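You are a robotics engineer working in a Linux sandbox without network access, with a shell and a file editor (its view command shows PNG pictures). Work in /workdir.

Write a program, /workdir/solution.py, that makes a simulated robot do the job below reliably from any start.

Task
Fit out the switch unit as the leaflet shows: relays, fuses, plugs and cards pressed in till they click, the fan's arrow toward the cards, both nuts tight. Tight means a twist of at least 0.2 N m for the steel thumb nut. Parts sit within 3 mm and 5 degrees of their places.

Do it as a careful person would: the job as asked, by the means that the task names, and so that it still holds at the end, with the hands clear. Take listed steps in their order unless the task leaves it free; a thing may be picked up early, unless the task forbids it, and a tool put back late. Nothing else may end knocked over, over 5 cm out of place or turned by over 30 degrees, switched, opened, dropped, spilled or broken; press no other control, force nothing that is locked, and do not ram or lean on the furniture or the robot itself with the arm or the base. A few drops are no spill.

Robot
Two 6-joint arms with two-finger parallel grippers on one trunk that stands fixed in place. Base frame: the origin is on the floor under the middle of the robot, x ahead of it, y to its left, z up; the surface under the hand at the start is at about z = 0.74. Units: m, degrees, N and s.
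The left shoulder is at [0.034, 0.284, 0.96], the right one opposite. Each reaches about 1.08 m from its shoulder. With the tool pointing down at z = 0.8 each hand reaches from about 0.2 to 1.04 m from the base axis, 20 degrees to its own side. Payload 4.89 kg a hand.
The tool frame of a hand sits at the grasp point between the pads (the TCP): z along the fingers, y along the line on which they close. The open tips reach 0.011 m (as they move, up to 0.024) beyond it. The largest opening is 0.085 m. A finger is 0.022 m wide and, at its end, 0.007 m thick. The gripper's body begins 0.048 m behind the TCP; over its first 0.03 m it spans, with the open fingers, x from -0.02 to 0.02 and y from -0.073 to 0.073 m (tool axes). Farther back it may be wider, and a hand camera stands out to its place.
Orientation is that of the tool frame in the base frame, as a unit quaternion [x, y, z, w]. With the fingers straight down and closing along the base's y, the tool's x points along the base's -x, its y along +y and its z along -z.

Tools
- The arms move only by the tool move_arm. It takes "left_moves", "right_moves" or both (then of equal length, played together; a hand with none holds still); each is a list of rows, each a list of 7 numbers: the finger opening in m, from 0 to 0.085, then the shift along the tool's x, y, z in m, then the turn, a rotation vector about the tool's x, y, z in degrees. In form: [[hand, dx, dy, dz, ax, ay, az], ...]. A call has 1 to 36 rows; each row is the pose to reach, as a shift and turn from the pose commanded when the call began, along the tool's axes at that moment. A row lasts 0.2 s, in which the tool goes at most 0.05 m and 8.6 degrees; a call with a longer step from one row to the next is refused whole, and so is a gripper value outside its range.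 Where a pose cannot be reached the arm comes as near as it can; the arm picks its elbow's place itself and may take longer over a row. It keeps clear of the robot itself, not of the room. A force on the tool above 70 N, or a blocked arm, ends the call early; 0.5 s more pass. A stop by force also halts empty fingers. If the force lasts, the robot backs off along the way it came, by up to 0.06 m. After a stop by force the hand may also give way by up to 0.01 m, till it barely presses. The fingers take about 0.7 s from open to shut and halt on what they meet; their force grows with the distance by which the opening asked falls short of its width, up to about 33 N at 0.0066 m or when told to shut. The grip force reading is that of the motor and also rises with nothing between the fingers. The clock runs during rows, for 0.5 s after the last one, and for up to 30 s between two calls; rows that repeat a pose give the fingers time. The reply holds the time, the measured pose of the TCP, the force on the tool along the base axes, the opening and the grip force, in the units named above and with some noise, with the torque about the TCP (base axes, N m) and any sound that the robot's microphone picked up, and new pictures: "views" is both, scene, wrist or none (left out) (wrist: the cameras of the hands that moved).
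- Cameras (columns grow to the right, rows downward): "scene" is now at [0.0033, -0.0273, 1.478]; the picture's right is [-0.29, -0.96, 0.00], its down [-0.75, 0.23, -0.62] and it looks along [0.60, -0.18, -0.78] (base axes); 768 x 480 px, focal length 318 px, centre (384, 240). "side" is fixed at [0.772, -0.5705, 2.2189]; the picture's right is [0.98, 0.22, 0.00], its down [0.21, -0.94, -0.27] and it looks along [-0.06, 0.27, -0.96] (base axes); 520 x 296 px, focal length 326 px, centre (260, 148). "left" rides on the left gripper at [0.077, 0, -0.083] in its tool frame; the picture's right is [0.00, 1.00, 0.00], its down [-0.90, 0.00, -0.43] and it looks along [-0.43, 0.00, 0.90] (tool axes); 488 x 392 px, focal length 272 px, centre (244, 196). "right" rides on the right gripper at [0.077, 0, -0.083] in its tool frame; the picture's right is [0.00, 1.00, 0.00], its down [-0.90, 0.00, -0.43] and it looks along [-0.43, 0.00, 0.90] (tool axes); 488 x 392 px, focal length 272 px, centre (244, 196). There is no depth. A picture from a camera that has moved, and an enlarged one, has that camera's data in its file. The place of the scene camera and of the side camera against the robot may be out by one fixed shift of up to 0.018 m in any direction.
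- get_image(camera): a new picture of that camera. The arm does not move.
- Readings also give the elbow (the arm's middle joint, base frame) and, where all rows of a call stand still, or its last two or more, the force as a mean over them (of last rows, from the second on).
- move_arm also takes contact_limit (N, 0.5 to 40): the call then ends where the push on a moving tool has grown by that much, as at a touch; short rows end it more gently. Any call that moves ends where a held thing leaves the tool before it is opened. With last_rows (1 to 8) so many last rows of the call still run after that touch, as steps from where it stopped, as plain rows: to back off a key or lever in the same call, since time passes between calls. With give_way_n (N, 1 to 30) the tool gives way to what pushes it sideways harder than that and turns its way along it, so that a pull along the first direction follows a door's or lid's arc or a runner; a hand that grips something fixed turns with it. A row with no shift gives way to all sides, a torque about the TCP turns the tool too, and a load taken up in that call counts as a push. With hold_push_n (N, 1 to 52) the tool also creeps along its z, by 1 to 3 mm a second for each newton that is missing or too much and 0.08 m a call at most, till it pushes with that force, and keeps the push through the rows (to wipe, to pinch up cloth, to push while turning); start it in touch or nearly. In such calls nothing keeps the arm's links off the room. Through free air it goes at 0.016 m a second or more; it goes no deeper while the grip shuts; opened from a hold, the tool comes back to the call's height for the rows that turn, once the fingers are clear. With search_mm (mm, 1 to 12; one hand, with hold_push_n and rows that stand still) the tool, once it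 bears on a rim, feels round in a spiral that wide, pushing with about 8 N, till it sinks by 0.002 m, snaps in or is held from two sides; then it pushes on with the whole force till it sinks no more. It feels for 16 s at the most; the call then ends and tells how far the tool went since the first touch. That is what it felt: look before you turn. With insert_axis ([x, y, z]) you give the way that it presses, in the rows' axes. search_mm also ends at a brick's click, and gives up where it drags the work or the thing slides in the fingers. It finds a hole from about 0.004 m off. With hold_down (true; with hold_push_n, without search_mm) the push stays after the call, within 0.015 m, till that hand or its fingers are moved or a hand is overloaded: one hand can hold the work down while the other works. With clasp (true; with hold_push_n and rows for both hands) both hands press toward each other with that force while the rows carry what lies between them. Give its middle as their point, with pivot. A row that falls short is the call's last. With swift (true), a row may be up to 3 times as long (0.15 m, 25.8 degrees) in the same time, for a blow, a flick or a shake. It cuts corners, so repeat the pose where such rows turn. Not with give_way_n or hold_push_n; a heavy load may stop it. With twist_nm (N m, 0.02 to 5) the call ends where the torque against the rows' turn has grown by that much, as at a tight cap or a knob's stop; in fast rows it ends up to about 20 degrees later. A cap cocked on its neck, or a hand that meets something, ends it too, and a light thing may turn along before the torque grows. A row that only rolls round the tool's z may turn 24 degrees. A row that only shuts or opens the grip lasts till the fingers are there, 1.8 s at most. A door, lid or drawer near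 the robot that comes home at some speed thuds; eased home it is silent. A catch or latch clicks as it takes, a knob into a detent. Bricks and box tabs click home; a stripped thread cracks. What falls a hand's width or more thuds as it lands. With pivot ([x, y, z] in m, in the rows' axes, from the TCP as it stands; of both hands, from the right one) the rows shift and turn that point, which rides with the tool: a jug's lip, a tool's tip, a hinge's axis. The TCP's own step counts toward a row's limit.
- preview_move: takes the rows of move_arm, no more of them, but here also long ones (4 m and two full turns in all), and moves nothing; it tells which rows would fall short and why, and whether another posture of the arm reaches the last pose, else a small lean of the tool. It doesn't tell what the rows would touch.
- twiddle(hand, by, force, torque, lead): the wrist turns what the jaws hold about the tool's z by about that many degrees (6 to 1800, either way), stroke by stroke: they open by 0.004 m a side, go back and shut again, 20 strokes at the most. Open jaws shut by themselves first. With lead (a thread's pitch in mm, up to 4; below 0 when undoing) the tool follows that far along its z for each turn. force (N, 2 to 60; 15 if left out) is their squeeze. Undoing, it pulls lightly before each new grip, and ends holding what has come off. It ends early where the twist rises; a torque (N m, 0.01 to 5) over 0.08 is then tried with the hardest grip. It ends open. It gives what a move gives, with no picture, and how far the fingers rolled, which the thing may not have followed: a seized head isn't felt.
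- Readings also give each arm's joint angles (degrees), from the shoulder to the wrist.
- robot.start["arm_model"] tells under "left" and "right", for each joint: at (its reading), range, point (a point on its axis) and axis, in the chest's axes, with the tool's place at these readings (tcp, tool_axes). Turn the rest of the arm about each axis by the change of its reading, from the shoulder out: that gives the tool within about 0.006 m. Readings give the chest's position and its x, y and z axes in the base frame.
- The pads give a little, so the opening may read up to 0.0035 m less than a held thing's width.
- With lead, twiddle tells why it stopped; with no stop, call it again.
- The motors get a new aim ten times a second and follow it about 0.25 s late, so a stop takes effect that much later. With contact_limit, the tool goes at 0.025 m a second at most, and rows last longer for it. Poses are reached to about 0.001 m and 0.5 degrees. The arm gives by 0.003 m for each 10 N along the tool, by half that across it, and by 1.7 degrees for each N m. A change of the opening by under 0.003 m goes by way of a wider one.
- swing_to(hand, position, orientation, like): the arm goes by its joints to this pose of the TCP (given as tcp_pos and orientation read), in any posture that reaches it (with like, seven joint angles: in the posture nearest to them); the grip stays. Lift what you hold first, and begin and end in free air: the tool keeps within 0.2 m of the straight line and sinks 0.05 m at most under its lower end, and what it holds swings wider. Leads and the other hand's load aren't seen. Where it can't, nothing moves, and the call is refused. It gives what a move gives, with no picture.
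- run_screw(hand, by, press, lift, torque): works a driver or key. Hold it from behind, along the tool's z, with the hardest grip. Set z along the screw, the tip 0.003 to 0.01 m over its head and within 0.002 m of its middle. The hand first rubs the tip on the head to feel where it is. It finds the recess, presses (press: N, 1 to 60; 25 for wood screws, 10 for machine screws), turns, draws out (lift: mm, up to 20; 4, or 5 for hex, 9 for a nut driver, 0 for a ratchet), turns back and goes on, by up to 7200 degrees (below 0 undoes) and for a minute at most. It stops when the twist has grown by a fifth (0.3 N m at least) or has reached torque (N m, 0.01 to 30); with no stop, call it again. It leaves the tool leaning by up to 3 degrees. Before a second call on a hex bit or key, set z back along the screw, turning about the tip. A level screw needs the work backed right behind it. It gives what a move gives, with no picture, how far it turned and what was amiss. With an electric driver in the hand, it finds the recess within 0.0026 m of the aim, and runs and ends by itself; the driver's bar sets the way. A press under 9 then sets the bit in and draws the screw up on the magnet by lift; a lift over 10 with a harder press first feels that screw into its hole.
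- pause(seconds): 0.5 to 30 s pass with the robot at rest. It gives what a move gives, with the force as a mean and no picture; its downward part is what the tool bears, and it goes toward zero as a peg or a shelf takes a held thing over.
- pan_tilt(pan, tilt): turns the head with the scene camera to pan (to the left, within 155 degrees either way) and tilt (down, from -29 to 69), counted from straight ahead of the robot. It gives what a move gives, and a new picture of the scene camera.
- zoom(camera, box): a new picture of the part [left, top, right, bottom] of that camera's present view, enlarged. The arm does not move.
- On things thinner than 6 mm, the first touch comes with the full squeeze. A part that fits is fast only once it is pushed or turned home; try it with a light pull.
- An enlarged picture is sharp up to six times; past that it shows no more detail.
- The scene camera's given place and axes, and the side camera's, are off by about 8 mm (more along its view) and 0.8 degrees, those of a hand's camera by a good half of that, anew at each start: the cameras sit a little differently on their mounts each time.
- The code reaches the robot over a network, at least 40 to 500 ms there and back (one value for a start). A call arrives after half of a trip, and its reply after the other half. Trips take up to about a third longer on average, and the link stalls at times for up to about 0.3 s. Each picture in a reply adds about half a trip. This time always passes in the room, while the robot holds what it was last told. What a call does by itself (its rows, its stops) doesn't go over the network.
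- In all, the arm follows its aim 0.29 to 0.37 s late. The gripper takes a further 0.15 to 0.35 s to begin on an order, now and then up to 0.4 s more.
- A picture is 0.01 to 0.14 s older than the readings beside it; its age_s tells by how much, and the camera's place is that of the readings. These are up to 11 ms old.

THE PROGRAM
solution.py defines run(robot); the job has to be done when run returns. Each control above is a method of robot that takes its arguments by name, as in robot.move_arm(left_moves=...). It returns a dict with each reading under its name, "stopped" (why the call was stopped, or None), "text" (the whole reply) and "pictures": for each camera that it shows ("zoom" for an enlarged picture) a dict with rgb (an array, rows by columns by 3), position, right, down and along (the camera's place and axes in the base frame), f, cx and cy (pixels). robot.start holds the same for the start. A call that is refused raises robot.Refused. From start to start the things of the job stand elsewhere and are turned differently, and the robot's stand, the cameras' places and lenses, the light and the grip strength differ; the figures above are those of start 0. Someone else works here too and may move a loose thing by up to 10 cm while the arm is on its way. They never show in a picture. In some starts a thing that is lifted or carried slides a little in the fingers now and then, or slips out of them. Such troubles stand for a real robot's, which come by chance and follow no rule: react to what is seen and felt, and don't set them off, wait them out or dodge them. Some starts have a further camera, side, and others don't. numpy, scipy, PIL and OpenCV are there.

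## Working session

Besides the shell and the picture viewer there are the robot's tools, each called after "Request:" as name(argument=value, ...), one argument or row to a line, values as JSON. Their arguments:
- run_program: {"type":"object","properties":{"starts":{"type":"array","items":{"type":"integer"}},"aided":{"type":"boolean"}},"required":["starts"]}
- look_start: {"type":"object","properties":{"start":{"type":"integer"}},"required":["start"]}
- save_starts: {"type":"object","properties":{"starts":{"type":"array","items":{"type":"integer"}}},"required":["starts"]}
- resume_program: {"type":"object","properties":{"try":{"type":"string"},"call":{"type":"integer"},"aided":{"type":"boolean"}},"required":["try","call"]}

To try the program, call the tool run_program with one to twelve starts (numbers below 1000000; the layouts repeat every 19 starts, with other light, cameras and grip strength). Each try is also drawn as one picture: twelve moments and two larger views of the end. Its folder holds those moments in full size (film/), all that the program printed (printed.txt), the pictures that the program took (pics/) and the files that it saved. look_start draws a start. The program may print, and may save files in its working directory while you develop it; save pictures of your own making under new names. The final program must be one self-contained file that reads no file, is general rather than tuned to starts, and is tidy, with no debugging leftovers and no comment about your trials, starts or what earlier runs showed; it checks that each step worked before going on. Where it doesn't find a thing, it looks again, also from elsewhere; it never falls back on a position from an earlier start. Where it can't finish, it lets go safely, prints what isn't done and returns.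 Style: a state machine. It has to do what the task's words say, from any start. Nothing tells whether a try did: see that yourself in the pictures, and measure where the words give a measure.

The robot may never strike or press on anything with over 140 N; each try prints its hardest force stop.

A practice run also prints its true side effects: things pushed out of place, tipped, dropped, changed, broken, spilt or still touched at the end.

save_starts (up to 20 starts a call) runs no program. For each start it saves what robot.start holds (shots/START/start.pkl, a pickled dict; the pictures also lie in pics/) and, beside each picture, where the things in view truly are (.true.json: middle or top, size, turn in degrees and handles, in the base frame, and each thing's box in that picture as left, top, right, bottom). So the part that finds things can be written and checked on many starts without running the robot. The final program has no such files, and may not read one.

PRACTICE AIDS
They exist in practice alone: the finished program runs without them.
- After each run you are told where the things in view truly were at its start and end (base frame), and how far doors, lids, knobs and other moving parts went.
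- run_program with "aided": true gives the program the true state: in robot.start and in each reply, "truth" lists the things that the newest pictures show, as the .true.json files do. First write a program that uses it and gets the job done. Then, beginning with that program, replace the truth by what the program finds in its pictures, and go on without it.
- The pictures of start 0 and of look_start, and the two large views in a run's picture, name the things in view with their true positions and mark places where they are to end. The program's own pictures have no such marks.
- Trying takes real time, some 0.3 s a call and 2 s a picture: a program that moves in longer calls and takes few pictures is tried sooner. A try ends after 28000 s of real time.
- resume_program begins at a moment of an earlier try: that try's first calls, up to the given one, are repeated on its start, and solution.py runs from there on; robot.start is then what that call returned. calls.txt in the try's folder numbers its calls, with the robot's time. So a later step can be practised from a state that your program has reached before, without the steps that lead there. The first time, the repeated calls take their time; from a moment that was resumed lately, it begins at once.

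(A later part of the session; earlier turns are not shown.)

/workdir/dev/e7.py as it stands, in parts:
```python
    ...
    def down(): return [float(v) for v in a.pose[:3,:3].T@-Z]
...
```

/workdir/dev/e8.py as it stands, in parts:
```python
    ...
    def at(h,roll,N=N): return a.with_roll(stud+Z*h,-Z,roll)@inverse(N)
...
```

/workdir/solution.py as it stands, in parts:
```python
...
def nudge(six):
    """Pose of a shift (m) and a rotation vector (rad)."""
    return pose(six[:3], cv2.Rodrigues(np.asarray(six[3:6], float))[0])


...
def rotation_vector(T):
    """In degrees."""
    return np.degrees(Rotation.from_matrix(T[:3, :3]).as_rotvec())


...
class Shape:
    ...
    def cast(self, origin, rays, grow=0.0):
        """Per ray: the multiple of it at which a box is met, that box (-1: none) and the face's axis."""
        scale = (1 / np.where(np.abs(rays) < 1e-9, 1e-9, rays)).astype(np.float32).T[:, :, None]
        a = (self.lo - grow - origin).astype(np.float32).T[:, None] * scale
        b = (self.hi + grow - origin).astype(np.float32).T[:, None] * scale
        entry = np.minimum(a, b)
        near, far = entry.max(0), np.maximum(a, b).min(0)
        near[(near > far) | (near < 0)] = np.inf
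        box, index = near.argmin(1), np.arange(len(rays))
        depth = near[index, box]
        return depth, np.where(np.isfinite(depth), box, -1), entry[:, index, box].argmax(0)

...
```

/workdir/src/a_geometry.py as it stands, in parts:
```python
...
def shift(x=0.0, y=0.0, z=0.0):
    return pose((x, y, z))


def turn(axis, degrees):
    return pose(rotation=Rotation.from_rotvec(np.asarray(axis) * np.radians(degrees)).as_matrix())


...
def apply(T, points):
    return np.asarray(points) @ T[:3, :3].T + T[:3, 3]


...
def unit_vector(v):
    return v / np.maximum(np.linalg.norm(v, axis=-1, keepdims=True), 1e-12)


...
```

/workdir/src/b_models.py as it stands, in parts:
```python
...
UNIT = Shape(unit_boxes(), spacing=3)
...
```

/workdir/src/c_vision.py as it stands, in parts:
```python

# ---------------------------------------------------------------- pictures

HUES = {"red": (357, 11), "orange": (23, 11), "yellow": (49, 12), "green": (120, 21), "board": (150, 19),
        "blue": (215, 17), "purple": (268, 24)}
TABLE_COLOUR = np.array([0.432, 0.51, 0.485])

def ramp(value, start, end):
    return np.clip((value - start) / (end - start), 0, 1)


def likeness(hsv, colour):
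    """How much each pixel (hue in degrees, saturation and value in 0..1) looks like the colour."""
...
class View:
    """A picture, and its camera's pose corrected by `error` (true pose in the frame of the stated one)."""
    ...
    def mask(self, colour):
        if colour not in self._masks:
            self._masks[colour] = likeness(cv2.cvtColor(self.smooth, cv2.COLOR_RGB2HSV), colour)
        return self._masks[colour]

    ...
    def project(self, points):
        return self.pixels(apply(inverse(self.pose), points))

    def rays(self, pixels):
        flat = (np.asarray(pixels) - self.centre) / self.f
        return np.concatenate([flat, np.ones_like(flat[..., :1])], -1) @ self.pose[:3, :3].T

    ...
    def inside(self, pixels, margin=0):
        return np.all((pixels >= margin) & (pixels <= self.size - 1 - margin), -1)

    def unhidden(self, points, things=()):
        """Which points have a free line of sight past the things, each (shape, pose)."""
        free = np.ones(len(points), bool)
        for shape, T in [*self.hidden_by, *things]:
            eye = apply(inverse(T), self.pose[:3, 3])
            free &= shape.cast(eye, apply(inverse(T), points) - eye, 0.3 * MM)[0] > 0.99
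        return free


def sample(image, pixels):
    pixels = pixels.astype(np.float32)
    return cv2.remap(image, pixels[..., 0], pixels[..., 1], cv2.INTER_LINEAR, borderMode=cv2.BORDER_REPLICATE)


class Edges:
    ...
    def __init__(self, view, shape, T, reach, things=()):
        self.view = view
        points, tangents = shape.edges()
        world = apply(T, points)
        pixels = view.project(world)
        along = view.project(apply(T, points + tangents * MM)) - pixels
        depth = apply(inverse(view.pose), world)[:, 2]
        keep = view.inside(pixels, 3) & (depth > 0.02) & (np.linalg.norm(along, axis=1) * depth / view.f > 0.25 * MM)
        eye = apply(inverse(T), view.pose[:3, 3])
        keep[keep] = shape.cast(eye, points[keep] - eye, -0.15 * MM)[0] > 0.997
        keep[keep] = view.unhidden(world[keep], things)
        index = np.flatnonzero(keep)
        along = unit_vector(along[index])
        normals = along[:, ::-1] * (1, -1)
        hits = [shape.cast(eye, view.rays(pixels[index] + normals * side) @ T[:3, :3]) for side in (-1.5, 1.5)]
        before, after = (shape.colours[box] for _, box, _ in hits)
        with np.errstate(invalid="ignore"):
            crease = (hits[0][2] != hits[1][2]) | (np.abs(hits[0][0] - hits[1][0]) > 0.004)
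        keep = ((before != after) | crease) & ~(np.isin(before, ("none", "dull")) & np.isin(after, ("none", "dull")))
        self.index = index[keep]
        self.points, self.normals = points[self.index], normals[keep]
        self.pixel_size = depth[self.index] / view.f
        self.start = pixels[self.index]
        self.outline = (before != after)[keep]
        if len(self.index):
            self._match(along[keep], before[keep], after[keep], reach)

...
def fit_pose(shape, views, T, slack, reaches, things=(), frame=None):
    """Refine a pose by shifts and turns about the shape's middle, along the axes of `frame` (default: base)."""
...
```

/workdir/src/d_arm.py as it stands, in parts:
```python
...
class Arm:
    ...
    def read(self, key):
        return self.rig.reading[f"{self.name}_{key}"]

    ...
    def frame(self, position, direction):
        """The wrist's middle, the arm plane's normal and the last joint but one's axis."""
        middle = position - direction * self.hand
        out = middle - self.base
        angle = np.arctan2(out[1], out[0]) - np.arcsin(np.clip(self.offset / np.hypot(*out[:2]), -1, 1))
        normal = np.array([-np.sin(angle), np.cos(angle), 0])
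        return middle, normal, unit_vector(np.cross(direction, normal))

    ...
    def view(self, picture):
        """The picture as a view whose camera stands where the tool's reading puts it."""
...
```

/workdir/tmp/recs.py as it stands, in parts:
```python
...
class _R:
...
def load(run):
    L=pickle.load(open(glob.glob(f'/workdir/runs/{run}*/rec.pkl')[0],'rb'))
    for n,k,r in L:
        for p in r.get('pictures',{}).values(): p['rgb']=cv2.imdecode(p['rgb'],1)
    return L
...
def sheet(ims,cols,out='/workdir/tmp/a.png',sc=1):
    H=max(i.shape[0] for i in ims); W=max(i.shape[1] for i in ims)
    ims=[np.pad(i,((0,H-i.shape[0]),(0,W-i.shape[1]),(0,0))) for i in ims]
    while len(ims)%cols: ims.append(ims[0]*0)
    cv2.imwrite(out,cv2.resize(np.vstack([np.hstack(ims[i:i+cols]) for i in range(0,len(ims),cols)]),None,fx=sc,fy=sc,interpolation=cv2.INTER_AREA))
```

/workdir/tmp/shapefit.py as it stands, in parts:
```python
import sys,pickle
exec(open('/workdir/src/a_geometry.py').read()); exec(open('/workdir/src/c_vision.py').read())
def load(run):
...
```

```bash
cd /workdir; cat >> src/a_geometry.py <<'E'


class Obstacles:
    """The boxes of several things, each (shape, pose), in one frame."""

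    def __init__(self, things):
        self.centres = np.vstack([apply(T, (shape.lo + shape.hi) / 2) for shape, T in things])
        self.halves = np.vstack([(shape.hi - shape.lo) / 2 for shape, _ in things])
        self.axes = np.vstack([np.tile(T[:3, :3], (len(shape.lo), 1, 1)) for shape, T in things])

    def distances(self, points):
        """From each point to each box."""
        local = np.einsum("mji,...mj->...mi", self.axes, points[..., None, :] - self.centres)
        return np.linalg.norm(np.maximum(np.abs(local) - self.halves, 0), axis=-1)

    def clearance(self, shape, poses, enough):
        """The least gap, up to `enough`, that the shape leaves at each pose (by separating axes)."""
        if len(poses) > 300:
            return np.concatenate([self.clearance(shape, poses[i:i + 300], enough) for i in range(0, len(poses), 300)])
        centres, halves = (shape.lo + shape.hi) / 2, (shape.hi - shape.lo) / 2
        which, box = np.nonzero(self.distances(poses[:, :3, :3] @ shape.middle + poses[:, :3, 3]) < shape.radius + enough)
        back = poses[which, :3, :3].transpose(0, 2, 1)
        axes, offset = back @ self.axes[box], (back @ (self.centres[box] - poses[which, :3, 3])[..., None])[..., 0]
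        extent = (np.abs(axes) @ self.halves[box][..., None])[..., 0]
        rough = functools.reduce(np.maximum, (np.abs(offset[:, i, None] - centres[:, i]) - halves[:, i]
                                              - extent[:, i, None] for i in range(3)))
        pair, own = np.nonzero(rough < enough)
        axes, offset = axes[pair], offset[pair] - centres[own]
        theirs = axes.transpose(0, 2, 1)
        tests = unit_vector(np.concatenate([theirs] + [np.cross(e, theirs) + 1e-6 for e in np.eye(3)], 1))
        fine = (np.abs(tests @ offset[..., None]) - np.abs(tests) @ halves[own][..., None]
                - np.abs(tests @ axes) @ self.halves[box[pair]][..., None])[..., 0].max(1, initial=-1)
        gaps = np.full(len(poses), float(enough))
        np.minimum.at(gaps, which[pair], np.maximum(rough[pair, own], fine))
        return gaps
E
cat > tmp/h1.py <<'E'
exec(open('/workdir/tmp/recs.py').read())
import time
def flatten(view,image,frame,half,step):
    u,v=np.meshgrid(np.arange(-half[0],half[0],step),np.arange(-half[1],half[1],step))
    px=view.project(apply(frame,np.stack([u,v,0*u],-1)))
    return sample(image,px),view.inside(px)
ims=[]
for n in (0,1,4,8,13,18):
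    s=pickle.load(open(f'shots/{n}/start.pkl','rb')); v=View(s['pictures']['scene'])
    m,ok=flatten(v,v.mask('board'),shift(0.7,0,0.77),(0.4,0.6),0.002)
    k,lab,st,ce=cv2.connectedComponentsWithStats(cv2.morphologyEx((m*ok>0.5).astype(np.uint8),cv2.MORPH_OPEN,np.ones((3,3)))); i=1+st[1:,4].argmax()
    (cx,cy),(w,h),ang=cv2.minAreaRect(cv2.findNonZero((lab==i).astype(np.uint8)))
    if w<h: ang+=90
    U=shift(0.3+cx*0.002,-0.6+cy*0.002,0.7702)@turn(Z,ang%180-180)
    t=time.time(); U2,q=fit_pose(UNIT,[v],U,(10,10,10,1,1,3),[0.02,0.01,0.006]); print(n,U[:3,3].round(3),round(ang%180-180,1),round(w*2),round(h*2),U2[:3,3].round(3),round(q,2),time.time()-t)
    im,ok=flatten(v,v.rgb,U2@shift(z=-0.0302)@turn(X,180),(0.8,0.5),0.002); im=(im*ok[...,None])[:,:,::-1].copy()
    for x in range(-800,800,100): cv2.line(im,(400+x//2,0),(400+x//2,500),(0,255,255) if x else (0,0,255),1)
    for y in range(-500,500,100): cv2.line(im,(0,250+y//2),(800,250+y//2),(0,255,255) if y else (0,0,255),1)
    ims.append(im)
sheet(ims,2)
E
python3 tmp/h1.py
```

```text
0 [ 0.726 -0.146  0.77 ] -91.4 356 183 [ 0.709 -0.144  0.788] 0.51 0.11627626419067383
1 [0.718 0.23  0.77 ] -90.0 356 180 [0.703 0.226 0.786] 0.55 0.11466026306152344
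4 [0.743 0.008 0.77 ] -89.3 173 348 [0.747 0.009 0.768] 0.58 0.11464047431945801
8 [ 0.699 -0.039  0.77 ] -90.0 350 182 [ 0.694 -0.038  0.775] 0.56 0.11296343803405762
13 [0.711 0.026 0.77 ] -90.0 344 174 [0.716 0.026 0.766] 0.53 0.11357522010803223
18 [ 0.651 -0.158  0.77 ] -90.0 344 174 [ 0.655 -0.158  0.768] 0.62 0.11494660377502441
```

View /workdir/tmp/a.png

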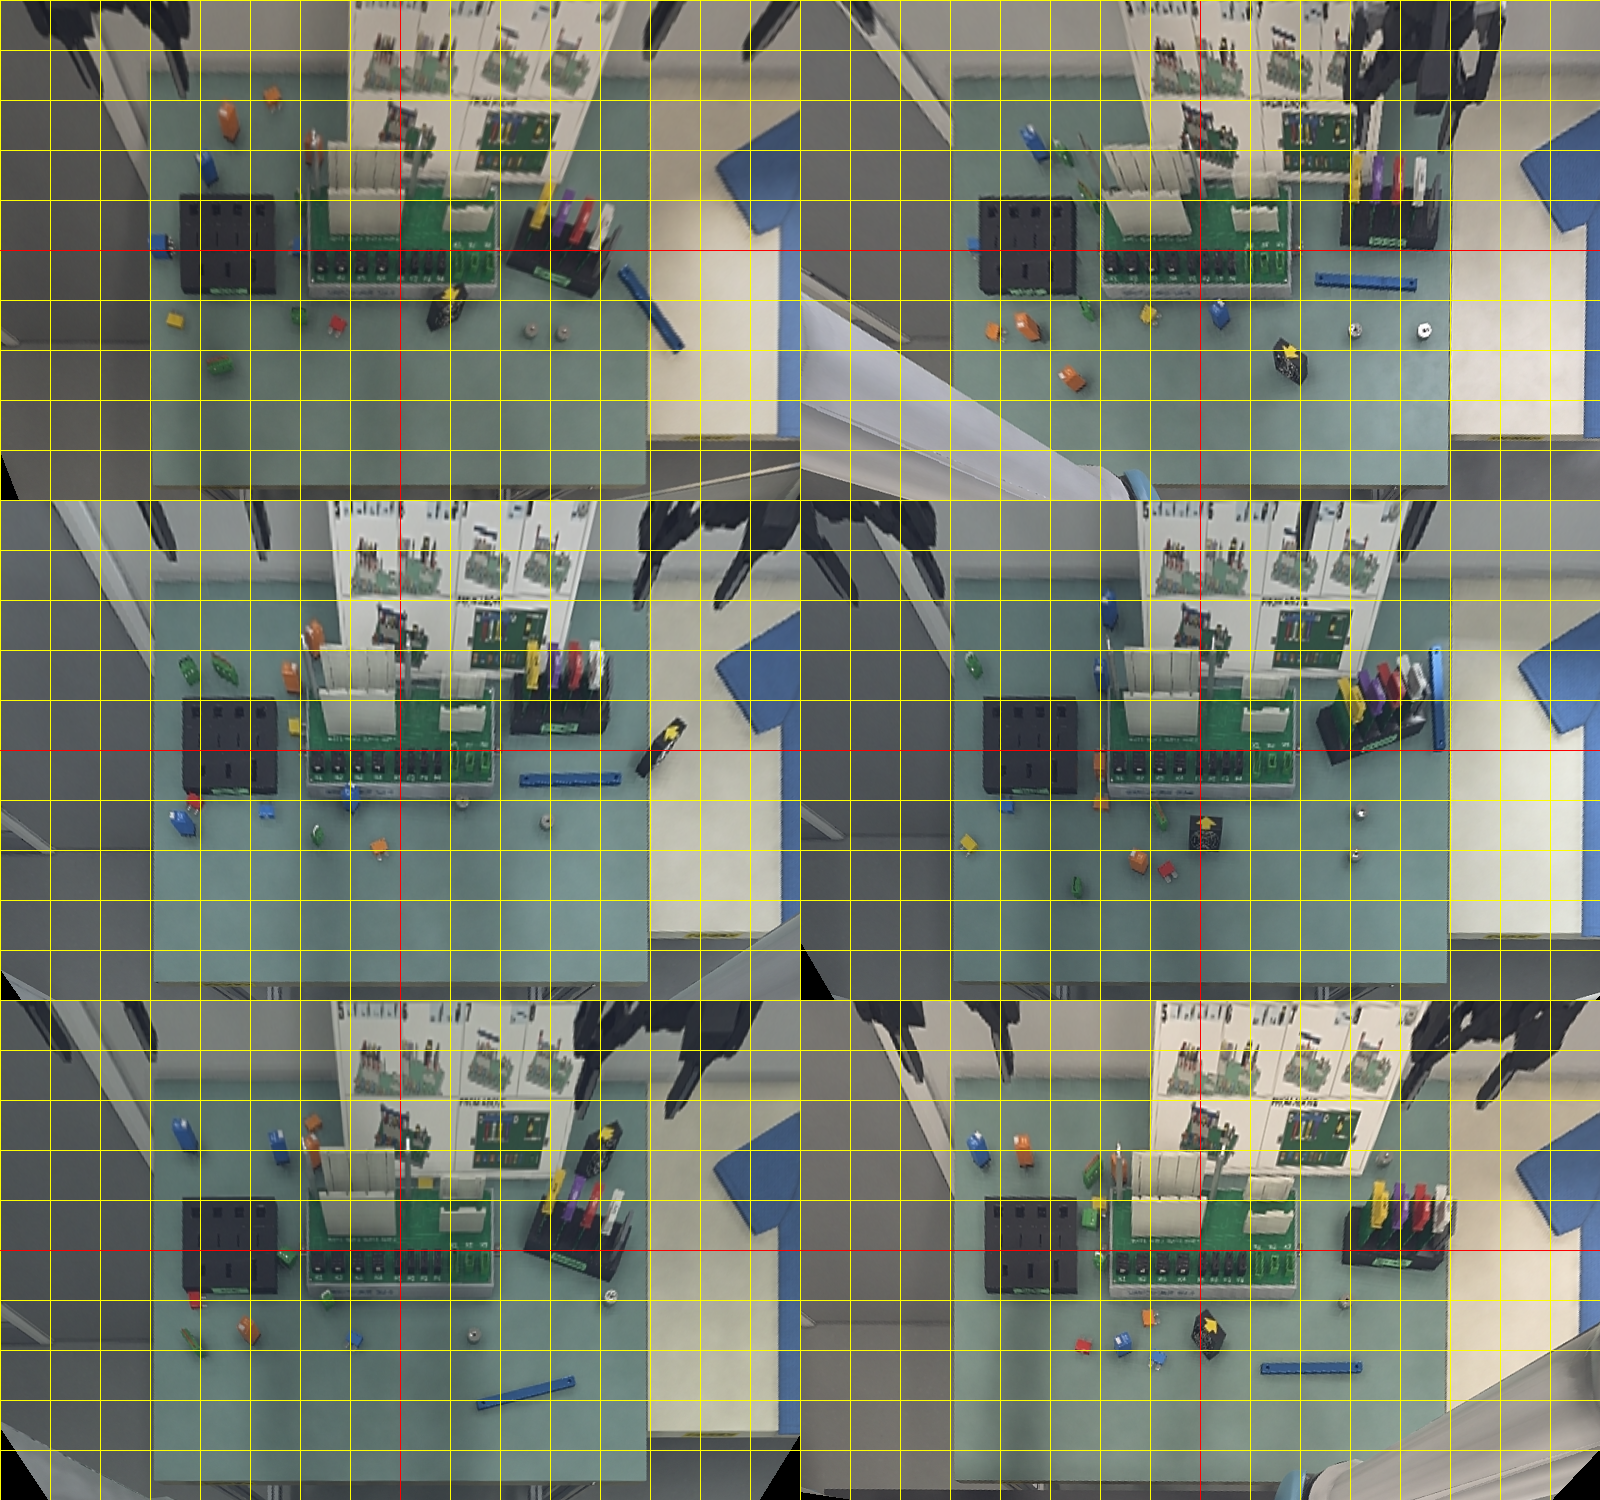

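```bash
cd /workdir; cp -r src tmp/src_old; cat > src/a_geometry.py <<'E'
"""Fits out the switch unit: relays, fuses, plugs, cards, fan, filter, retaining bar and thumb nuts.

The hand cameras are calibrated on the unit and survey the bench. A state machine then takes each part
through plan, grip, carry, insert and verify, by way of the bench where one grip or one hand won't do.
"""

import collections
import functools
import itertools

import cv2
import numpy as np
from scipy.spatial.transform import Rotation

MM = 0.001
X, Y, Z = np.eye(3)


# ---------------------------------------------------------------- poses (4 x 4, or stacks of them)

def pose(position=(0, 0, 0), rotation=np.eye(3)):
    T = np.zeros(np.broadcast_shapes(np.shape(position)[:-1], np.shape(rotation)[:-2]) + (4, 4))
    T[..., :3, :3], T[..., :3, 3], T[..., 3, 3] = rotation, position, 1
    return T


def shift(x=0.0, y=0.0, z=0.0):
    return pose((x, y, z))


def turn(axis, degrees):
    return pose(rotation=Rotation.from_rotvec(np.multiply.outer(np.radians(degrees), axis)).as_matrix())


def nudge(six):
    """Pose of a shift (m) and a rotation vector (rad)."""
    return pose(six[:3], cv2.Rodrigues(np.asarray(six[3:6], float))[0])


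def inverse(T):
    back = np.swapaxes(T[..., :3, :3], -1, -2)
    return pose(-(back @ T[..., :3, 3:])[..., 0], back)


def apply(T, points):
    points = np.asarray(points)
    return points @ np.swapaxes(T[..., :3, :3], -1, -2) + (T[..., None, :3, 3] if points.ndim > 1 else T[..., :3, 3])


def rotation_vector(T):
    """In degrees."""
    return np.degrees(Rotation.from_matrix(T[..., :3, :3]).as_rotvec())


def length(v):
    return np.linalg.norm(v, axis=-1)


def unit_vector(v):
    return v / np.maximum(length(v), 1e-12)[..., None]


def angle_of(cosine):
    return np.degrees(np.arccos(np.clip(cosine, -1, 1)))


def gap_between(A, B):
    """Distance (m) and angle (degrees) between poses."""
    return length(A[..., :3, 3] - B[..., :3, 3]), angle_of(((A[..., :3, :3] * B[..., :3, :3]).sum((-1, -2)) - 1) / 2)


def lean(T):
    """How far (degrees) a tool or a camera points away from straight down."""
    return angle_of(-T[..., 2, 2])


def levelled(up):
    """The shortest turn that brings the direction `up` upright."""
    axis = np.cross(up, Z)
    return turn(unit_vector(axis) if length(axis) > 1e-9 else X, angle_of(unit_vector(np.asarray(up, float))[2]))


def wrap(degrees):
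    return (degrees + 180) % 360 - 180


def ramp(value, start, end):
    return np.clip((value - start) / (end - start), 0, 1)


def around(middle, half):
    return middle - half, middle + half


def spans(ranges):
    """Lower and upper ends (m) of ranges given in mm; a number r means (-r, r)."""
    return np.array([sorted(r) if np.ndim(r) else (-r, r) for r in ranges], float).T * MM


# ---------------------------------------------------------------- shapes

CORNERS = np.array(list(itertools.product((0, 1), repeat=3)))


class Shape:
    """Coloured boxes, each (colour, x range, y range, z range) in mm."""

    def __init__(self, boxes, spacing=1.5):
        self.colours = np.array([box[0] for box in boxes] + ["none"])
        self.lo, self.hi = np.array([spans(box[1:]) for box in boxes]).transpose(1, 0, 2)
        self.corners = self.lo[:, None] + CORNERS * (self.hi - self.lo)[:, None]
        self.points = self.corners.reshape(-1, 3)
        self.middle = (self.lo.min(0) + self.hi.max(0)) / 2
        self.radius = length(self.points - self.middle).max()
        self.spacing = spacing * MM

    @functools.cached_property
    def edges(self):
        """Points along all edges, with their directions."""
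        points, tangents = [], []
        for lo, hi, corners in zip(self.lo, self.hi, self.corners):
            for axis, direction in enumerate(np.eye(3)):
                count = min(int((hi - lo)[axis] / self.spacing + 1e-6), 30)
                steps = (np.arange(count) + 0.5) / max(count, 1) * (hi - lo)[axis]
                for corner in corners[CORNERS[:, axis] == 0]:
                    points.append(corner + steps[:, None] * direction)
                    tangents.append(np.tile(direction, (count, 1)))
        return np.vstack(points), np.vstack(tangents)

    def crossings(self, origin, rays, grow):
        """Where each ray enters and leaves each box's slab along each axis."""
        scale = (1 / np.where(np.abs(rays) < 1e-9, 1e-9, rays)).astype(np.float32).T[:, :, None]
        a = (self.lo - grow - origin).astype(np.float32).T[:, None] * scale
        b = (self.hi + grow - origin).astype(np.float32).T[:, None] * scale
        return np.minimum(a, b), np.maximum(a, b)

    def cast(self, origin, rays, grow=0.0):
        """Per ray: the multiple of it at which a box is met, that box (-1: none) and the face's axis."""
        enter, leave = self.crossings(origin, rays, grow)
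        near = enter.max(0)
        near[(near > leave.min(0)) | (near < 0)] = np.inf
        box, index = near.argmin(1), np.arange(len(rays))
        depth = near[index, box]
        return depth, np.where(np.isfinite(depth), box, -1), enter[:, index, box].argmax(0)


class RoundShape(Shape):
    """Coloured cylinders about the z axis, each (colour, radius, z range) in mm."""

    def __init__(self, cylinders):
        super().__init__([(colour, radius, radius, heights) for colour, radius, heights in cylinders])

    @functools.cached_property
    def edges(self):
        ring = turn(Z, np.arange(0, 360, 10.0))
        points = [ring[:, :3, 0] * hi[0] + Z * z for lo, hi in zip(self.lo, self.hi) for z in (lo[2], hi[2])]
        return np.vstack(points), np.tile(ring[:, :3, 1], (len(points), 1))

    def crossings(self, origin, rays, grow):
        enter, leave = super().crossings(origin, rays, grow)
        square = (rays[:, :2] ** 2).sum(1)[:, None] + 1e-12
        nearest = -(rays[:, :2] @ origin[:2])[:, None] / square
        rest = nearest ** 2 - (origin[:2] @ origin[:2] - (self.hi[:, 0] + grow) ** 2) / square
        half = np.where(rest > 0, np.sqrt(np.abs(rest)), -1.0)
        enter[:2], leave[:2] = nearest - half, nearest + half
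        return enter, leave


class Obstacles:
    """The boxes of several things, each (shape, pose), in one frame."""

    def __init__(self, things):
        self.centres = np.vstack([apply(T, (shape.lo + shape.hi) / 2) for shape, T in things])
        self.halves = np.vstack([(shape.hi - shape.lo) / 2 for shape, _ in things])
        self.axes = np.vstack([np.tile(T[:3, :3], (len(shape.lo), 1, 1)) for shape, T in things])

    def distances(self, points):
        """From each point to each box."""
        flat = self.axes.transpose(1, 0, 2).reshape(3, -1)
        local = (points @ flat).reshape(points.shape[:-1] + (-1, 3)) - np.einsum("mji,mj->mi", self.axes, self.centres)
        return length(np.maximum(np.abs(local) - self.halves, 0))

    def clearance(self, shape, poses, enough):
        """The least gap, up to `enough`, that the shape leaves at each pose (by separating axes)."""
        gaps = np.full(len(poses), float(enough))
        centres, halves = (shape.lo + shape.hi) / 2, (shape.hi - shape.lo) / 2
        for first in range(0, len(poses), 200):
            which, box = np.nonzero(self.distances(apply(poses[first:first + 200], shape.middle)) < shape.radius + enough)
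            which += first
            back = poses[which, :3, :3].transpose(0, 2, 1)
            axes, offset = back @ self.axes[box], (back @ (self.centres[box] - poses[which, :3, 3])[..., None])[..., 0]
            extent = (np.abs(axes) @ self.halves[box][..., None])[..., 0]
            rough = functools.reduce(np.maximum, (np.abs(offset[:, i, None] - centres[:, i]) - halves[:, i]
                                                  - extent[:, i, None] for i in range(3)))
            pair, own = np.nonzero(rough < enough)
            axes, offset = axes[pair], offset[pair] - centres[own]
            theirs = axes.transpose(0, 2, 1)
            tests = unit_vector(np.concatenate([theirs] + [np.cross(e, theirs) + 1e-6 for e in np.eye(3)], 1))
            fine = (np.abs(tests @ offset[..., None]) - np.abs(tests) @ halves[own][..., None]
                    - np.abs(tests @ axes) @ self.halves[box[pair]][..., None])[..., 0].max(1)
            np.minimum.at(gaps, which[pair], np.maximum(rough[pair, own], fine))
        return gaps
E
cat > src/b_models.py <<'E'


# ---------------------------------------------------------------- the unit, its bench and its parts
# Unit frame: the middle of the board's top face, x to the right, y to the rear. Part frames: the middle
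# of the foot, with the unit's axes once the part is fitted. "dull" marks boxes with no edges to rely on.

BOARD_HEIGHT = 30.2 * MM
FRONT_ROW, REAR_ROW = -58.1, 43.1
RELAY_X = (-155.1, -117.1, -79.1, -41.0)
FUSE_X = (-3.9, 21.1, 46.1, 71.1)
PLUG_X = (103.3, 132.3, 161.3)
PLUG_HALF_LENGTH = (22.75, 11.35, 15.1)
CARD_X = (-124.0, -90.0, -56.0, -22.0)
FAN_X, FILTER_X = 95.3, 145.3
POST_X, POST_Y, POST_TOP, STUD_TOP = (-161.0, 15.0), 72.1, 75.7, 94.0
RACK_SLOT_X, RACK_FLOOR = (-74.0, -37.0, 0.0, 37.0, 74.0), 4.0


def unit_boxes():
    boxes = [("metal", 179.9, 94.9, (-30.2, -2.3)), ("board", 175, 90, (-2.3, 0)),
             ("dull", 198, 11, (-30.2, -27)), ("dull", 193, 5, (-27, -24))]
    boxes += [("black", around(x, 12), around(FRONT_ROW, 15.45), (0, 13.6)) for x in RELAY_X]
    boxes += [("black", around(x, 6.45), around(FRONT_ROW, 16.95), (0, 15.6)) for x in FUSE_X]
    boxes += [("dull", around(x, 5), (12, 61), (0, 10.8)) for x in CARD_X]
    for x, half in zip(PLUG_X, PLUG_HALF_LENGTH):
        half += 1.3
        for s in (-1, 1):
            boxes += [("green", (x + s * 6.75, x + s * 4.4), around(FRONT_ROW, half), (0, 12.3)),
                      ("green", around(x, 4.4), (FRONT_ROW + s * half, FRONT_ROW + s * (half - 2.35)), (0, 12.3))]
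    for s in (-1, 1):
        boxes += [("white", (-138, -8), (REAR_ROW + s * 34.25, REAR_ROW + s * 43.1), (0, 66.8)),
                  ("white", (75.3, 157.4), (REAR_ROW + s * 30.8, REAR_ROW + s * 36), (0, 33.5))]
        boxes += [("white", span, (REAR_ROW + s * 26.1, REAR_ROW + s * 30.8), (0, 33.5))
                  for span in ((75.3, 82.3), (108.4, 140.7), (149.9, 157.4))]
    for x in POST_X:
        boxes += [("dull", around(x, 6), around(POST_Y, 6), (0, POST_TOP)),
                  ("dull", around(x, 3), around(POST_Y, 3), (POST_TOP, STUD_TOP))]
    return boxes


UNIT = Shape(unit_boxes(), spacing=3)
KIT_TRAY = Shape([("black", 90.1, 88.1, (0, 16.2))], spacing=4)
RACK = Shape([("black", 92.2, 46.1, (0, 26))], spacing=3)

# The unit is bolted to its bench. Bench frame: the unit's, but at the height of the bench top.
BENCH = Shape([("dull", 900, (-700, 500), (-100, 0)), ("dull", 900, (335, 500), (0, 900))])
BENCH_X, BENCH_Y = (-0.495, 0.6), (-0.46, 0.335)
LEAFLET = Shape([("white", 214, (0, 6), (0, 301))], spacing=6)
LEAFLET_POSE = shift(0.09, 0.135) @ turn(X, -30)


class Kind:
    """A sort of part.

    colour: the one it is spotted by. faces: pairs of faces to grip, each as (axis of closing, the box between
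    them). rests: the directions that may point up as it lies; it may be put down on the first `steady` of
    them. twins: the poses in which it is the same as before.
    """

    def __init__(self, name, shape, colour, faces, rests, steady, twins=()):
        self.name, self.shape, self.colour, self.steady = name, shape, colour, steady
        self.faces = [("xyz".index(axis), *spans(box)) for axis, *box in faces]
        self.twins = np.array([np.eye(4)] + [pose(shape.middle) @ T @ pose(-shape.middle) for T in twins])
        turns = [levelled(up) @ pose(-shape.middle) for up in rests]
        self.rests = np.array([shift(z=-apply(T, shape.points)[:, 2].min()) @ T for T in turns])


HALF_TURN = (turn(Z, 180),)


def relay(colour):
    shape = Shape([("dull", 7.5, 9.6, (0, 9)), ("black", 10.7, 13.95, (9, 13.2)),
                   (colour, 10.65, 13.85, (13.2, 43.6)), ("white", 5.5, (-12.4, -5.5), (43.6, 46.7))])
    faces = [(axis, 10.7, 13.9, (10, 43.6)) for axis in "yx"] + [("z", 6, (-12, 9), (0, 46.7))]
    return Kind(colour + " relay", shape, colour, faces, [Z, X, -X, Y, -Y], 3)


def fuse(colour):
    shape = Shape([("metal", 0.5, around(s * 8.1, 4), (0, 12.3)) for s in (-1, 1)]
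                  + [(colour, 3.5, 14, (12.3, 30.1)), (colour, 4.35, 14.4, (30.1, 32.9))], spacing=1.2)
    faces = [("y", 3.8, 14.3, (12.3, 32.9)), ("x", 4.2, 14, (20, 32.9)), ("z", 3, 12, (0, 32.9))]
    return Kind(colour + " fuse", shape, colour, faces, [(1, 0, 0.04), -Z, Y], 1, HALF_TURN)


def plug(size, half, wire):
    shape = Shape([("green", 3.9, half - 1.4, (0, 9)), ("green", 6.9, half, (9, 27.3)),
                   (wire, 1.3, half - 4, (34, 36.7))]
                  + [(wire, 1.3, around(s * (half - 3.8), 1.3), (27.3, 34)) for s in (-1, 1)])
    faces = [(axis, 6.9, half, (9, 27.3)) for axis in "yx"]
    return Kind(size + " plug", shape, "green", faces, [Z, X, Y], 2, HALF_TURN)


def card(colour):
    shape = Shape([("board", 0.8, 38.1, (0, 70.9)), (colour, 9.1, 40, (70.9, 73.8)),
                   (colour, 5.8, (-38, 3.8), (73.8, 90.8))], spacing=2)
    faces = [("x", 5.9, (-24, 3.8), (73.8, 90.8)), ("y", 5.8, (-38, 3.8), (73.8, 90.8))]
    return Kind(colour + " card", shape, colour, faces, [(1, 0, 0.117), (-1, 0, 0.117)], 2)


RELAYS = [relay("orange"), relay("blue")] * 2
FUSES = [fuse(colour) for colour in ("orange", "red", "yellow", "blue")]
PLUGS = [plug(*row) for row in zip(("long", "short", "medium"), PLUG_HALF_LENGTH, ("red", "white", "black"))]
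CARDS = [card(colour) for colour in ("red", "white", "yellow", "purple")]
FAN = Kind("fan", Shape([("black", 12.45, 29.9, (0, 59.9)), ("yellow", (0, 11), 7, (59.9, 60)),
                         ("yellow", (-4, 0), 13, (59.9, 60)), ("yellow", (-9, -4), 6, (59.9, 60))], spacing=2.5),
           "black", [(axis, 12.45, 29.9, (0, 60)) for axis in "xyz"], [Z, X, -X, Y, -Y, -Z], 6)
FILTER = Kind("filter", Shape([("grey", 4, 30, (0, 60))], spacing=2),
              "grey", [(axis, 4, 30, (0, 60)) for axis in "xyz"], [X, -X, Z], 3)
BAR = Kind("bar", Shape([("blue", 99.2, 8.9, (0, 10))], spacing=2),
           "blue", [(axis, 20, 8.9, (0, 10)) for axis in "yz"], [Z, Y], 1, [turn(axis, 180) for axis in (Z, X, Y)])
NUT = Kind("nut", RoundShape([("metal", 12.7, (5, 16)), ("dull", 8, (0, 5)), ("bore", 3.3, (-0.1, 16.1))]),
           "metal", [("y", 8, 13, (5, 16))], [Z, -Z], 2, turn(Z, np.arange(30, 360, 30.0)))

# A place: its part's pose in the unit frame, how far above that the part first meets it, and if it clicks.
Place = collections.namedtuple("Place", "name kind seat depth clicks")


def place(name, kind, x, y, foot, mouth, clicks=False):
    return Place(name, kind, shift(x * MM, y * MM, foot * MM), (mouth - foot) * MM, clicks)


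LEAFLET_STEPS = (
    [place(f"relay K{i + 1}", RELAYS[i], x, FRONT_ROW, 4.8, 13.6, True) for i, x in enumerate(RELAY_X)]
    + [place(f"fuse F{i + 1}", FUSES[i], x, FRONT_ROW, 3.3, 15.6, True) for i, x in enumerate(FUSE_X)]
    + [place(f"plug X{i + 1}", PLUGS[i], x, FRONT_ROW, 3.5, 12.3, True) for i, x in enumerate(PLUG_X)]
    + [place(f"card in slot {i + 1}", CARDS[i], x, REAR_ROW, 2.4, 66.8, True) for i, x in enumerate(CARD_X)]
    + [place("filter", FILTER, FILTER_X, REAR_ROW, 1.7, 33.5), place("fan", FAN, FAN_X, REAR_ROW, 1.7, 33.5),
       place("bar", BAR, sum(POST_X) / 2, POST_Y, POST_TOP, STUD_TOP)]
    + [place(f"{side} nut", NUT, x, POST_Y, POST_TOP + 10, STUD_TOP) for side, x in zip(("left", "right"), POST_X)])
E
python3 - <<'E'
s=open('src/c_vision.py').read()
s=s.replace('''
# ---------------------------------------------------------------- pictures
''','''

# ---------------------------------------------------------------- pictures
''')
s=s.replace('''def ramp(value, start, end):
    return np.clip((value - start) / (end - start), 0, 1)


''','')
s=s.replace("points, tangents = shape.edges()","points, tangents = shape.edges")
s=s.replace('''    def unhidden(self, points, things=()):
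        """Which points have a free line of sight past the things, each (shape, pose)."""
        free = np.ones(len(points), bool)
        for shape, T in [*self.hidden_by, *things]:
            eye = apply(inverse(T), self.pose[:3, 3])
            free &= shape.cast(eye, apply(inverse(T), points) - eye, 0.3 * MM)[0] > 0.99
        return free
''','''    def unhidden(self, points, things=()):
        """Which points have a free line of sight past the things, each (shape, pose)."""
        eye = self.pose[:3, 3]
        return first_hits(eye, points - eye, [*self.hidden_by, *things], 0.3 * MM)[0] > 0.99
''')
s=s.replace('''def sample(image, pixels):''','''def first_hits(eye, rays, things, grow=0.0):
    """Per ray from the eye: the multiple of it at which one of the things is met, and the colour there."""
    depths, colours = np.full(len(rays), np.inf), np.full(len(rays), "none", "U8")
    directions = unit_vector(rays)
    for shape, T in things:
        way = apply(T, shape.middle) - eye
        near = np.flatnonzero(way @ way - (directions @ way) ** 2 < (shape.radius + grow) ** 2)
        if len(near):
            depth, box, _ = shape.cast(apply(inverse(T), eye), rays[near] @ T[:3, :3], grow)
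            nearer = depth < depths[near]
            depths[near[nearer]], colours[near[nearer]] = depth[nearer], shape.colours[box[nearer]]
    return depths, colours


def sample(image, pixels):''')
open('src/c_vision.py','w').write(s)
E
cat > src/d_arm.py <<'E'


# ---------------------------------------------------------------- the arms

CAMERA_PLACE = np.array([0.077, 0, -0.083])
CAMERA_MOUNT = pose(CAMERA_PLACE) @ turn(Y, -25.5) @ turn(Z, 90)
DOWN = turn(Y, 180)
WIDE = 0.085
WRIST_RADIUS = 0.06


def tip_reach(opening):
    """How far the fingertips stand beyond the TCP."""
    link = 0.05715
    return 0.024 - link + np.sqrt(link ** 2 - (opening / 2 - 0.0062) ** 2)


@functools.lru_cache(maxsize=None)
def gripper_shape(opening_mm, margin):
    half, tip, m = opening_mm / 2, tip_reach(opening_mm * MM) / MM, margin
    boxes = [(20 + m, 30 + m, (-62, -45 + m)), (20 + m, 45 + m, (-100, -62 + m)), (38 + m, 38 + m, (-200, -100 + m)),
             ((-56 - m, -30), 19 + m, (-118, -79 + m)), ((63 - m, 99 + m), 16 + m, (-113 - m, -80 + m)),
             ((38, 63), 8 + m, (-125 - m, -100 + m))]
    for s in (-1, 1):
        boxes += [(11, (s * half, s * (half + 7)), (tip - 7, tip)),
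                  (11, (s * half, s * (half + 13.5)), (tip - 38, tip - 7)),
                  (15, (s * half, s * (half + 20)), (tip - 44, tip - 38)),
                  (19, (s * min(half, 20), s * (half + 31)), (tip - 62, tip - 44)),
                  (19 + m, (s * 20, s * (63 + 0.3 * half + m)), (tip - 108, tip - 62))]
    return Shape([("hand", *box) for box in boxes])


def gripper(opening, margin=3):
    """The hand at this opening, in the tool frame; all but the fingers are grown by a margin (mm)."""
    return gripper_shape(int(round(opening / MM)), margin)


class Arm:
    """One arm: its readings, its kinematics and its moves. Poses are those of the tool, in the base frame."""

    def __init__(self, rig, name):
        self.rig, self.name = rig, name
        self.side = 1 if name == "left" else -1
        self.opening = WIDE
        self.camera_error, self.gains = np.eye(4), 1.0
        model, lens = rig.reading["arm_model"][name], rig.reading["pictures"][name]
        self.lens = lens["f"], np.array([lens["cx"], lens["cy"]]), np.array(lens["rgb"].shape[1::-1])
        points = np.array(model["point"]) + rig.reading["chest position"]
        across = np.array(model["axis"][1])
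        links = points[[3, 4]] - points[[1, 3]]
        self.base = points[0]
        self.stretch = length(links - np.outer(links @ across, across)).sum()
        self.wrist = abs((points[6] - points[5]) @ model["axis"][5])
        self.offset = (points[6] - points[0]) @ across
        self.hand = (np.array(model["tcp"]) + rig.reading["chest position"] - points[5]) @ model["tool_axes"][2]

    # -- readings

    def read(self, key):
        return self.rig.reading[f"{self.name}_{key}"]

    @property
    def pose(self):
        return pose(self.read("tcp_pos"), Rotation.from_quat(self.read("orientation")).as_matrix())

    @property
    def width(self):
        return self.read("grip_width")

    # -- kinematics

    def frame(self, position, direction):
        """The wrist's middle, the arm plane's normal and the axis of the last joint but one."""
        middle = position - direction * self.hand
        out = middle - self.base
        angle = np.arctan2(out[..., 1], out[..., 0]) - np.arcsin(np.clip(self.offset / length(out[..., :2]), -1, 1))
        normal = np.stack([-np.sin(angle), np.cos(angle), 0 * angle], -1)
        return middle, normal, unit_vector(np.cross(direction, normal))

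    def roll(self, T):
        """The last joint's angle; it falls as the tool turns about its z."""
        axis = self.frame(T[..., :3, 3], T[..., :3, 2])[2]
        return np.degrees(np.arctan2(-(T[..., :3, 1] * axis).sum(-1), -(T[..., :3, 0] * axis).sum(-1)))

    def with_roll(self, position, direction, roll):
        axis = self.frame(position, direction)[2]
        return pose(position, np.stack([-axis, np.cross(axis, direction), direction], -1)) @ turn(Z, -roll)

    def reserve(self, T):
        """How much farther (m) the arm could stretch at this pose; below zero it can't take the pose."""
        middle, normal, axis = self.frame(T[..., :3, 3], T[..., :3, 2])
        stretch = length(middle - axis * self.wrist - normal * self.offset - self.base)
        cramped = (np.abs(self.roll(T)) > 168) | (np.abs((T[..., :3, 2] * normal).sum(-1)) > 0.9) | (stretch < 0.25)
        return np.where(cramped, -1.0, self.stretch - 0.012 - stretch)

    def wrist_points(self, T):
        """Points along the middle of the wrist's links."""
        middle, normal, axis = self.frame(T[..., :3, 3], T[..., :3, 2])
        corner = middle - axis * self.wrist
        return np.stack([middle + T[..., :3, 2] * 0.05, middle, corner, corner - normal * self.offset], -2)

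    def effort(self, A, B):
        """About how many seconds the way from A to B takes."""
        distance, angle = gap_between(A, B)
        return np.maximum(distance / 0.22, np.maximum(angle, np.abs(self.roll(A) - self.roll(B))) / 60)

    def between(self, A, B, step=0.045, swing=8.3):
        """Poses from A to B in steps of so many m and degrees, on a way that keeps the last joint off its stops."""
        roll_a, roll_b = self.roll(A), self.roll(B)
        count = max(1, int(np.ceil(gap_between(A, B)[0] / step)))
        while True:
            share = np.linspace(0, 1, count + 1)[:, None]
            way = self.with_roll(A[:3, 3] + share * (B[:3, 3] - A[:3, 3]),
                                 unit_vector(A[:3, 2] + share * (B[:3, 2] - A[:3, 2])),
                                 roll_a + share[:, 0] * (roll_b - roll_a))
            widest = gap_between(way[:-1], way[1:])[1].max()
            if widest <= swing or count > 400:
                return list(way[1:])
            count = max(count + 1, int(count * widest / swing))

    # -- moves

    def play(self, way, opening=None, **options):
        """Go through the poses, one per row, counted from the present pose."""
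        if opening is not None:
            self.opening = float(np.clip(opening, 0, WIDE))
        origin = self.pose
        for first in range(0, len(way), 36):
            steps = inverse(origin) @ np.array(way[first:first + 36])
            rows = np.column_stack([np.full(len(steps), self.opening), steps[:, :3, 3], rotation_vector(steps)])
            reply = self.rig.call("move_arm", **{self.name + "_moves": rows.tolist()}, **options)
            origin = way[first + len(steps) - 1]
            if reply["stopped"]:
                break
        return reply

    def move(self, *targets, opening=None, step=0.045, swift=False, **options):
        """Go straight from target to target, with a short rest at each."""
        way = [self.pose]
        for target in targets:
            way += self.between(way[-1], target, step, 19 if swift else 8.3) + [target]
        return self.play(way[1:], opening, **options, **({"swift": True} if swift else {}))

    def settle(self, target, within=0.6 * MM, tries=2):
        """Take out what is left between the measured pose and the target."""
        for _ in range(tries):
            distance, angle = gap_between(self.pose, target)
            if distance < within and angle < 0.4:
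                return
            self.move(target)

    def feel(self, target, limit, step=0.005):
        """Go toward the target till the push has grown by `limit` N."""
        return self.play(self.between(self.pose, target, step), contact_limit=limit)

    def set_fingers(self, opening):
        return self.play([self.pose] * 2, opening)

    # -- pictures

    def view(self, picture):
        """The picture as a view whose camera stands where the tool's reading puts it."""
        axes = np.stack([picture["right"], picture["down"], picture["along"]], 1)
        position = self.pose[:3, 3] + axes @ CAMERA_MOUNT[:3, :3].T @ CAMERA_PLACE
        view = View({**picture, "position": position}, self.camera_error, self.gains)
        view.tool = view.stated @ inverse(CAMERA_MOUNT)
        view.hidden_by = [(gripper(self.width, 0), view.tool)]
        return view

    def picture(self, point=None, field=None):
        """The hand camera's whole view, or `field` metres of it around a point."""
        if point is None:
            return self.view(self.rig.call("get_image", camera=self.name)["pictures"][self.name])
        f, centre, size = self.lens
        local = apply(inverse(self.pose @ CAMERA_MOUNT @ self.camera_error), point)
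        depth = max(local[2], 0.03)
        half = size / 2 * np.clip(field * f / depth / size[1], 1 / 6, 0.99)
        middle = np.clip(centre + f * local[:2] / depth, half, size - half)
        box = [*(middle - half).tolist(), *(middle + half).tolist()]
        return self.view(self.rig.call("zoom", camera=self.name, box=box)["pictures"]["zoom"])


class Rig:
    """The robot, with its latest readings."""

    def __init__(self, robot):
        self.robot, self.reading = robot, robot.start
        self.left, self.right = self.arms = Arm(self, "left"), Arm(self, "right")

    def call(self, control, **arguments):
        reply = getattr(self.robot, control)(**arguments)
        if "left_tcp_pos" in reply:
            self.reading = reply
        return reply
E
python3 - <<'E'
exec(open('/workdir/tmp/recs.py').read())
L=load('009'); rig=Rig(_R(L[0][2])); a=rig.right
print(a.base,a.stretch,a.wrist,a.offset,a.hand)
for i in (54,55,56,57,59,60):
    rig.reading=L[i][2]; print(i,a.pose[:3,3],a.reserve(a.pose),a.roll(a.pose),rig.reading['right_joint angles'],[k for k in L[i][2] if 'reach' in k])
A=a.pose;B=a.with_roll(np.array([0.5,-0.3,0.9]),unit_vector(np.array([0.5,0,-1])),-120.)
w=a.between(A,B); print(len(w),gap_between(w[-1],B),a.roll(B))
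print(np.round(NUT.rests,4),FUSES[0].rests[0].round(4))
E
```

```text
[ 0.06   -0.42    0.9599] 0.8170046278239951 0.09996517 0.13401351999999997 0.24210073Traceback (most recent call last):
  File "<stdin>", line 5, in <module>
  File "<string>", line 64, in pose
  File "<string>", line 60, in read
KeyError: 'right_tcp_pos'
```

```bash
cd /workdir; ls src; python3 - <<'E'
exec(open('/workdir/tmp/recs.py').read())
L=load('009'); rig=Rig(_R(L[0][2])); a=rig.right
for i in (55,56,57,59,60):
    if 'right_tcp_pos' not in L[i][2]: continue
    rig.reading=L[i][2]; print(i,a.pose[:3,3],a.reserve(a.pose).round(4),a.roll(a.pose).round(1),rig.reading['right_joint angles'],[k[:20] for k in L[i][2] if 'reach' in k])
A=a.pose;B=a.with_roll(np.array([0.5,-0.3,0.9]),unit_vector(np.array([0.5,0,-1])),-120.)
w=a.between(A,B); print(len(w),gap_between(w[-1],B),a.roll(B))
print(np.round(NUT.rests,4)[:,2],FUSES[0].rests[0].round(4))
E
```

```text
a_geometry.py
b_models.py
c_vision.py
d_arm.py
55 [0.8229 0.0618 0.922 ] -0.0107 -113.3 [23.8, 72.5, 0.0, 6.4, 79.4, 90.2, 113.3] ['right hand out of re']
56 [0.8236 0.0681 0.9047] -0.0118 -113.6 [24.1, 76.2, 0.0, 1.2, 77.6, 90.0, 113.6] ['right hand out of re']
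57 [0.8241 0.0705 0.8995] -0.0119 -113.7 [24.2, 76.6, 0.0, 1.1, 78.1, 89.9, 113.7] ['right hand out of re']
59 [0.8264 0.0739 0.8729] -0.0112 -114.0 [24.3, 76.8, 0.0, 4.8, 81.7, 90.0, 114.0] []
60 [0.8248 0.072  0.8721] -0.0064 -114.3 [24.2, 72.8, 0.0, 13.2, 86.6, 89.6, 114.4] ['right hand out of re']
11 (np.float64(0.0), np.float64(0.0)) -119.99999999999997
[[ 0.00e+00  0.00e+00  1.00e+00  1.00e-04]
 [ 0.00e+00  0.00e+00 -1.00e+00  1.61e-02]] [[ 0.04    0.     -0.9992  0.0164]
 [ 0.      1.      0.      0.    ]
 [ 0.9992  0.      0.04    0.0031]
 [ 0.      0.      0.      1.    ]]
```

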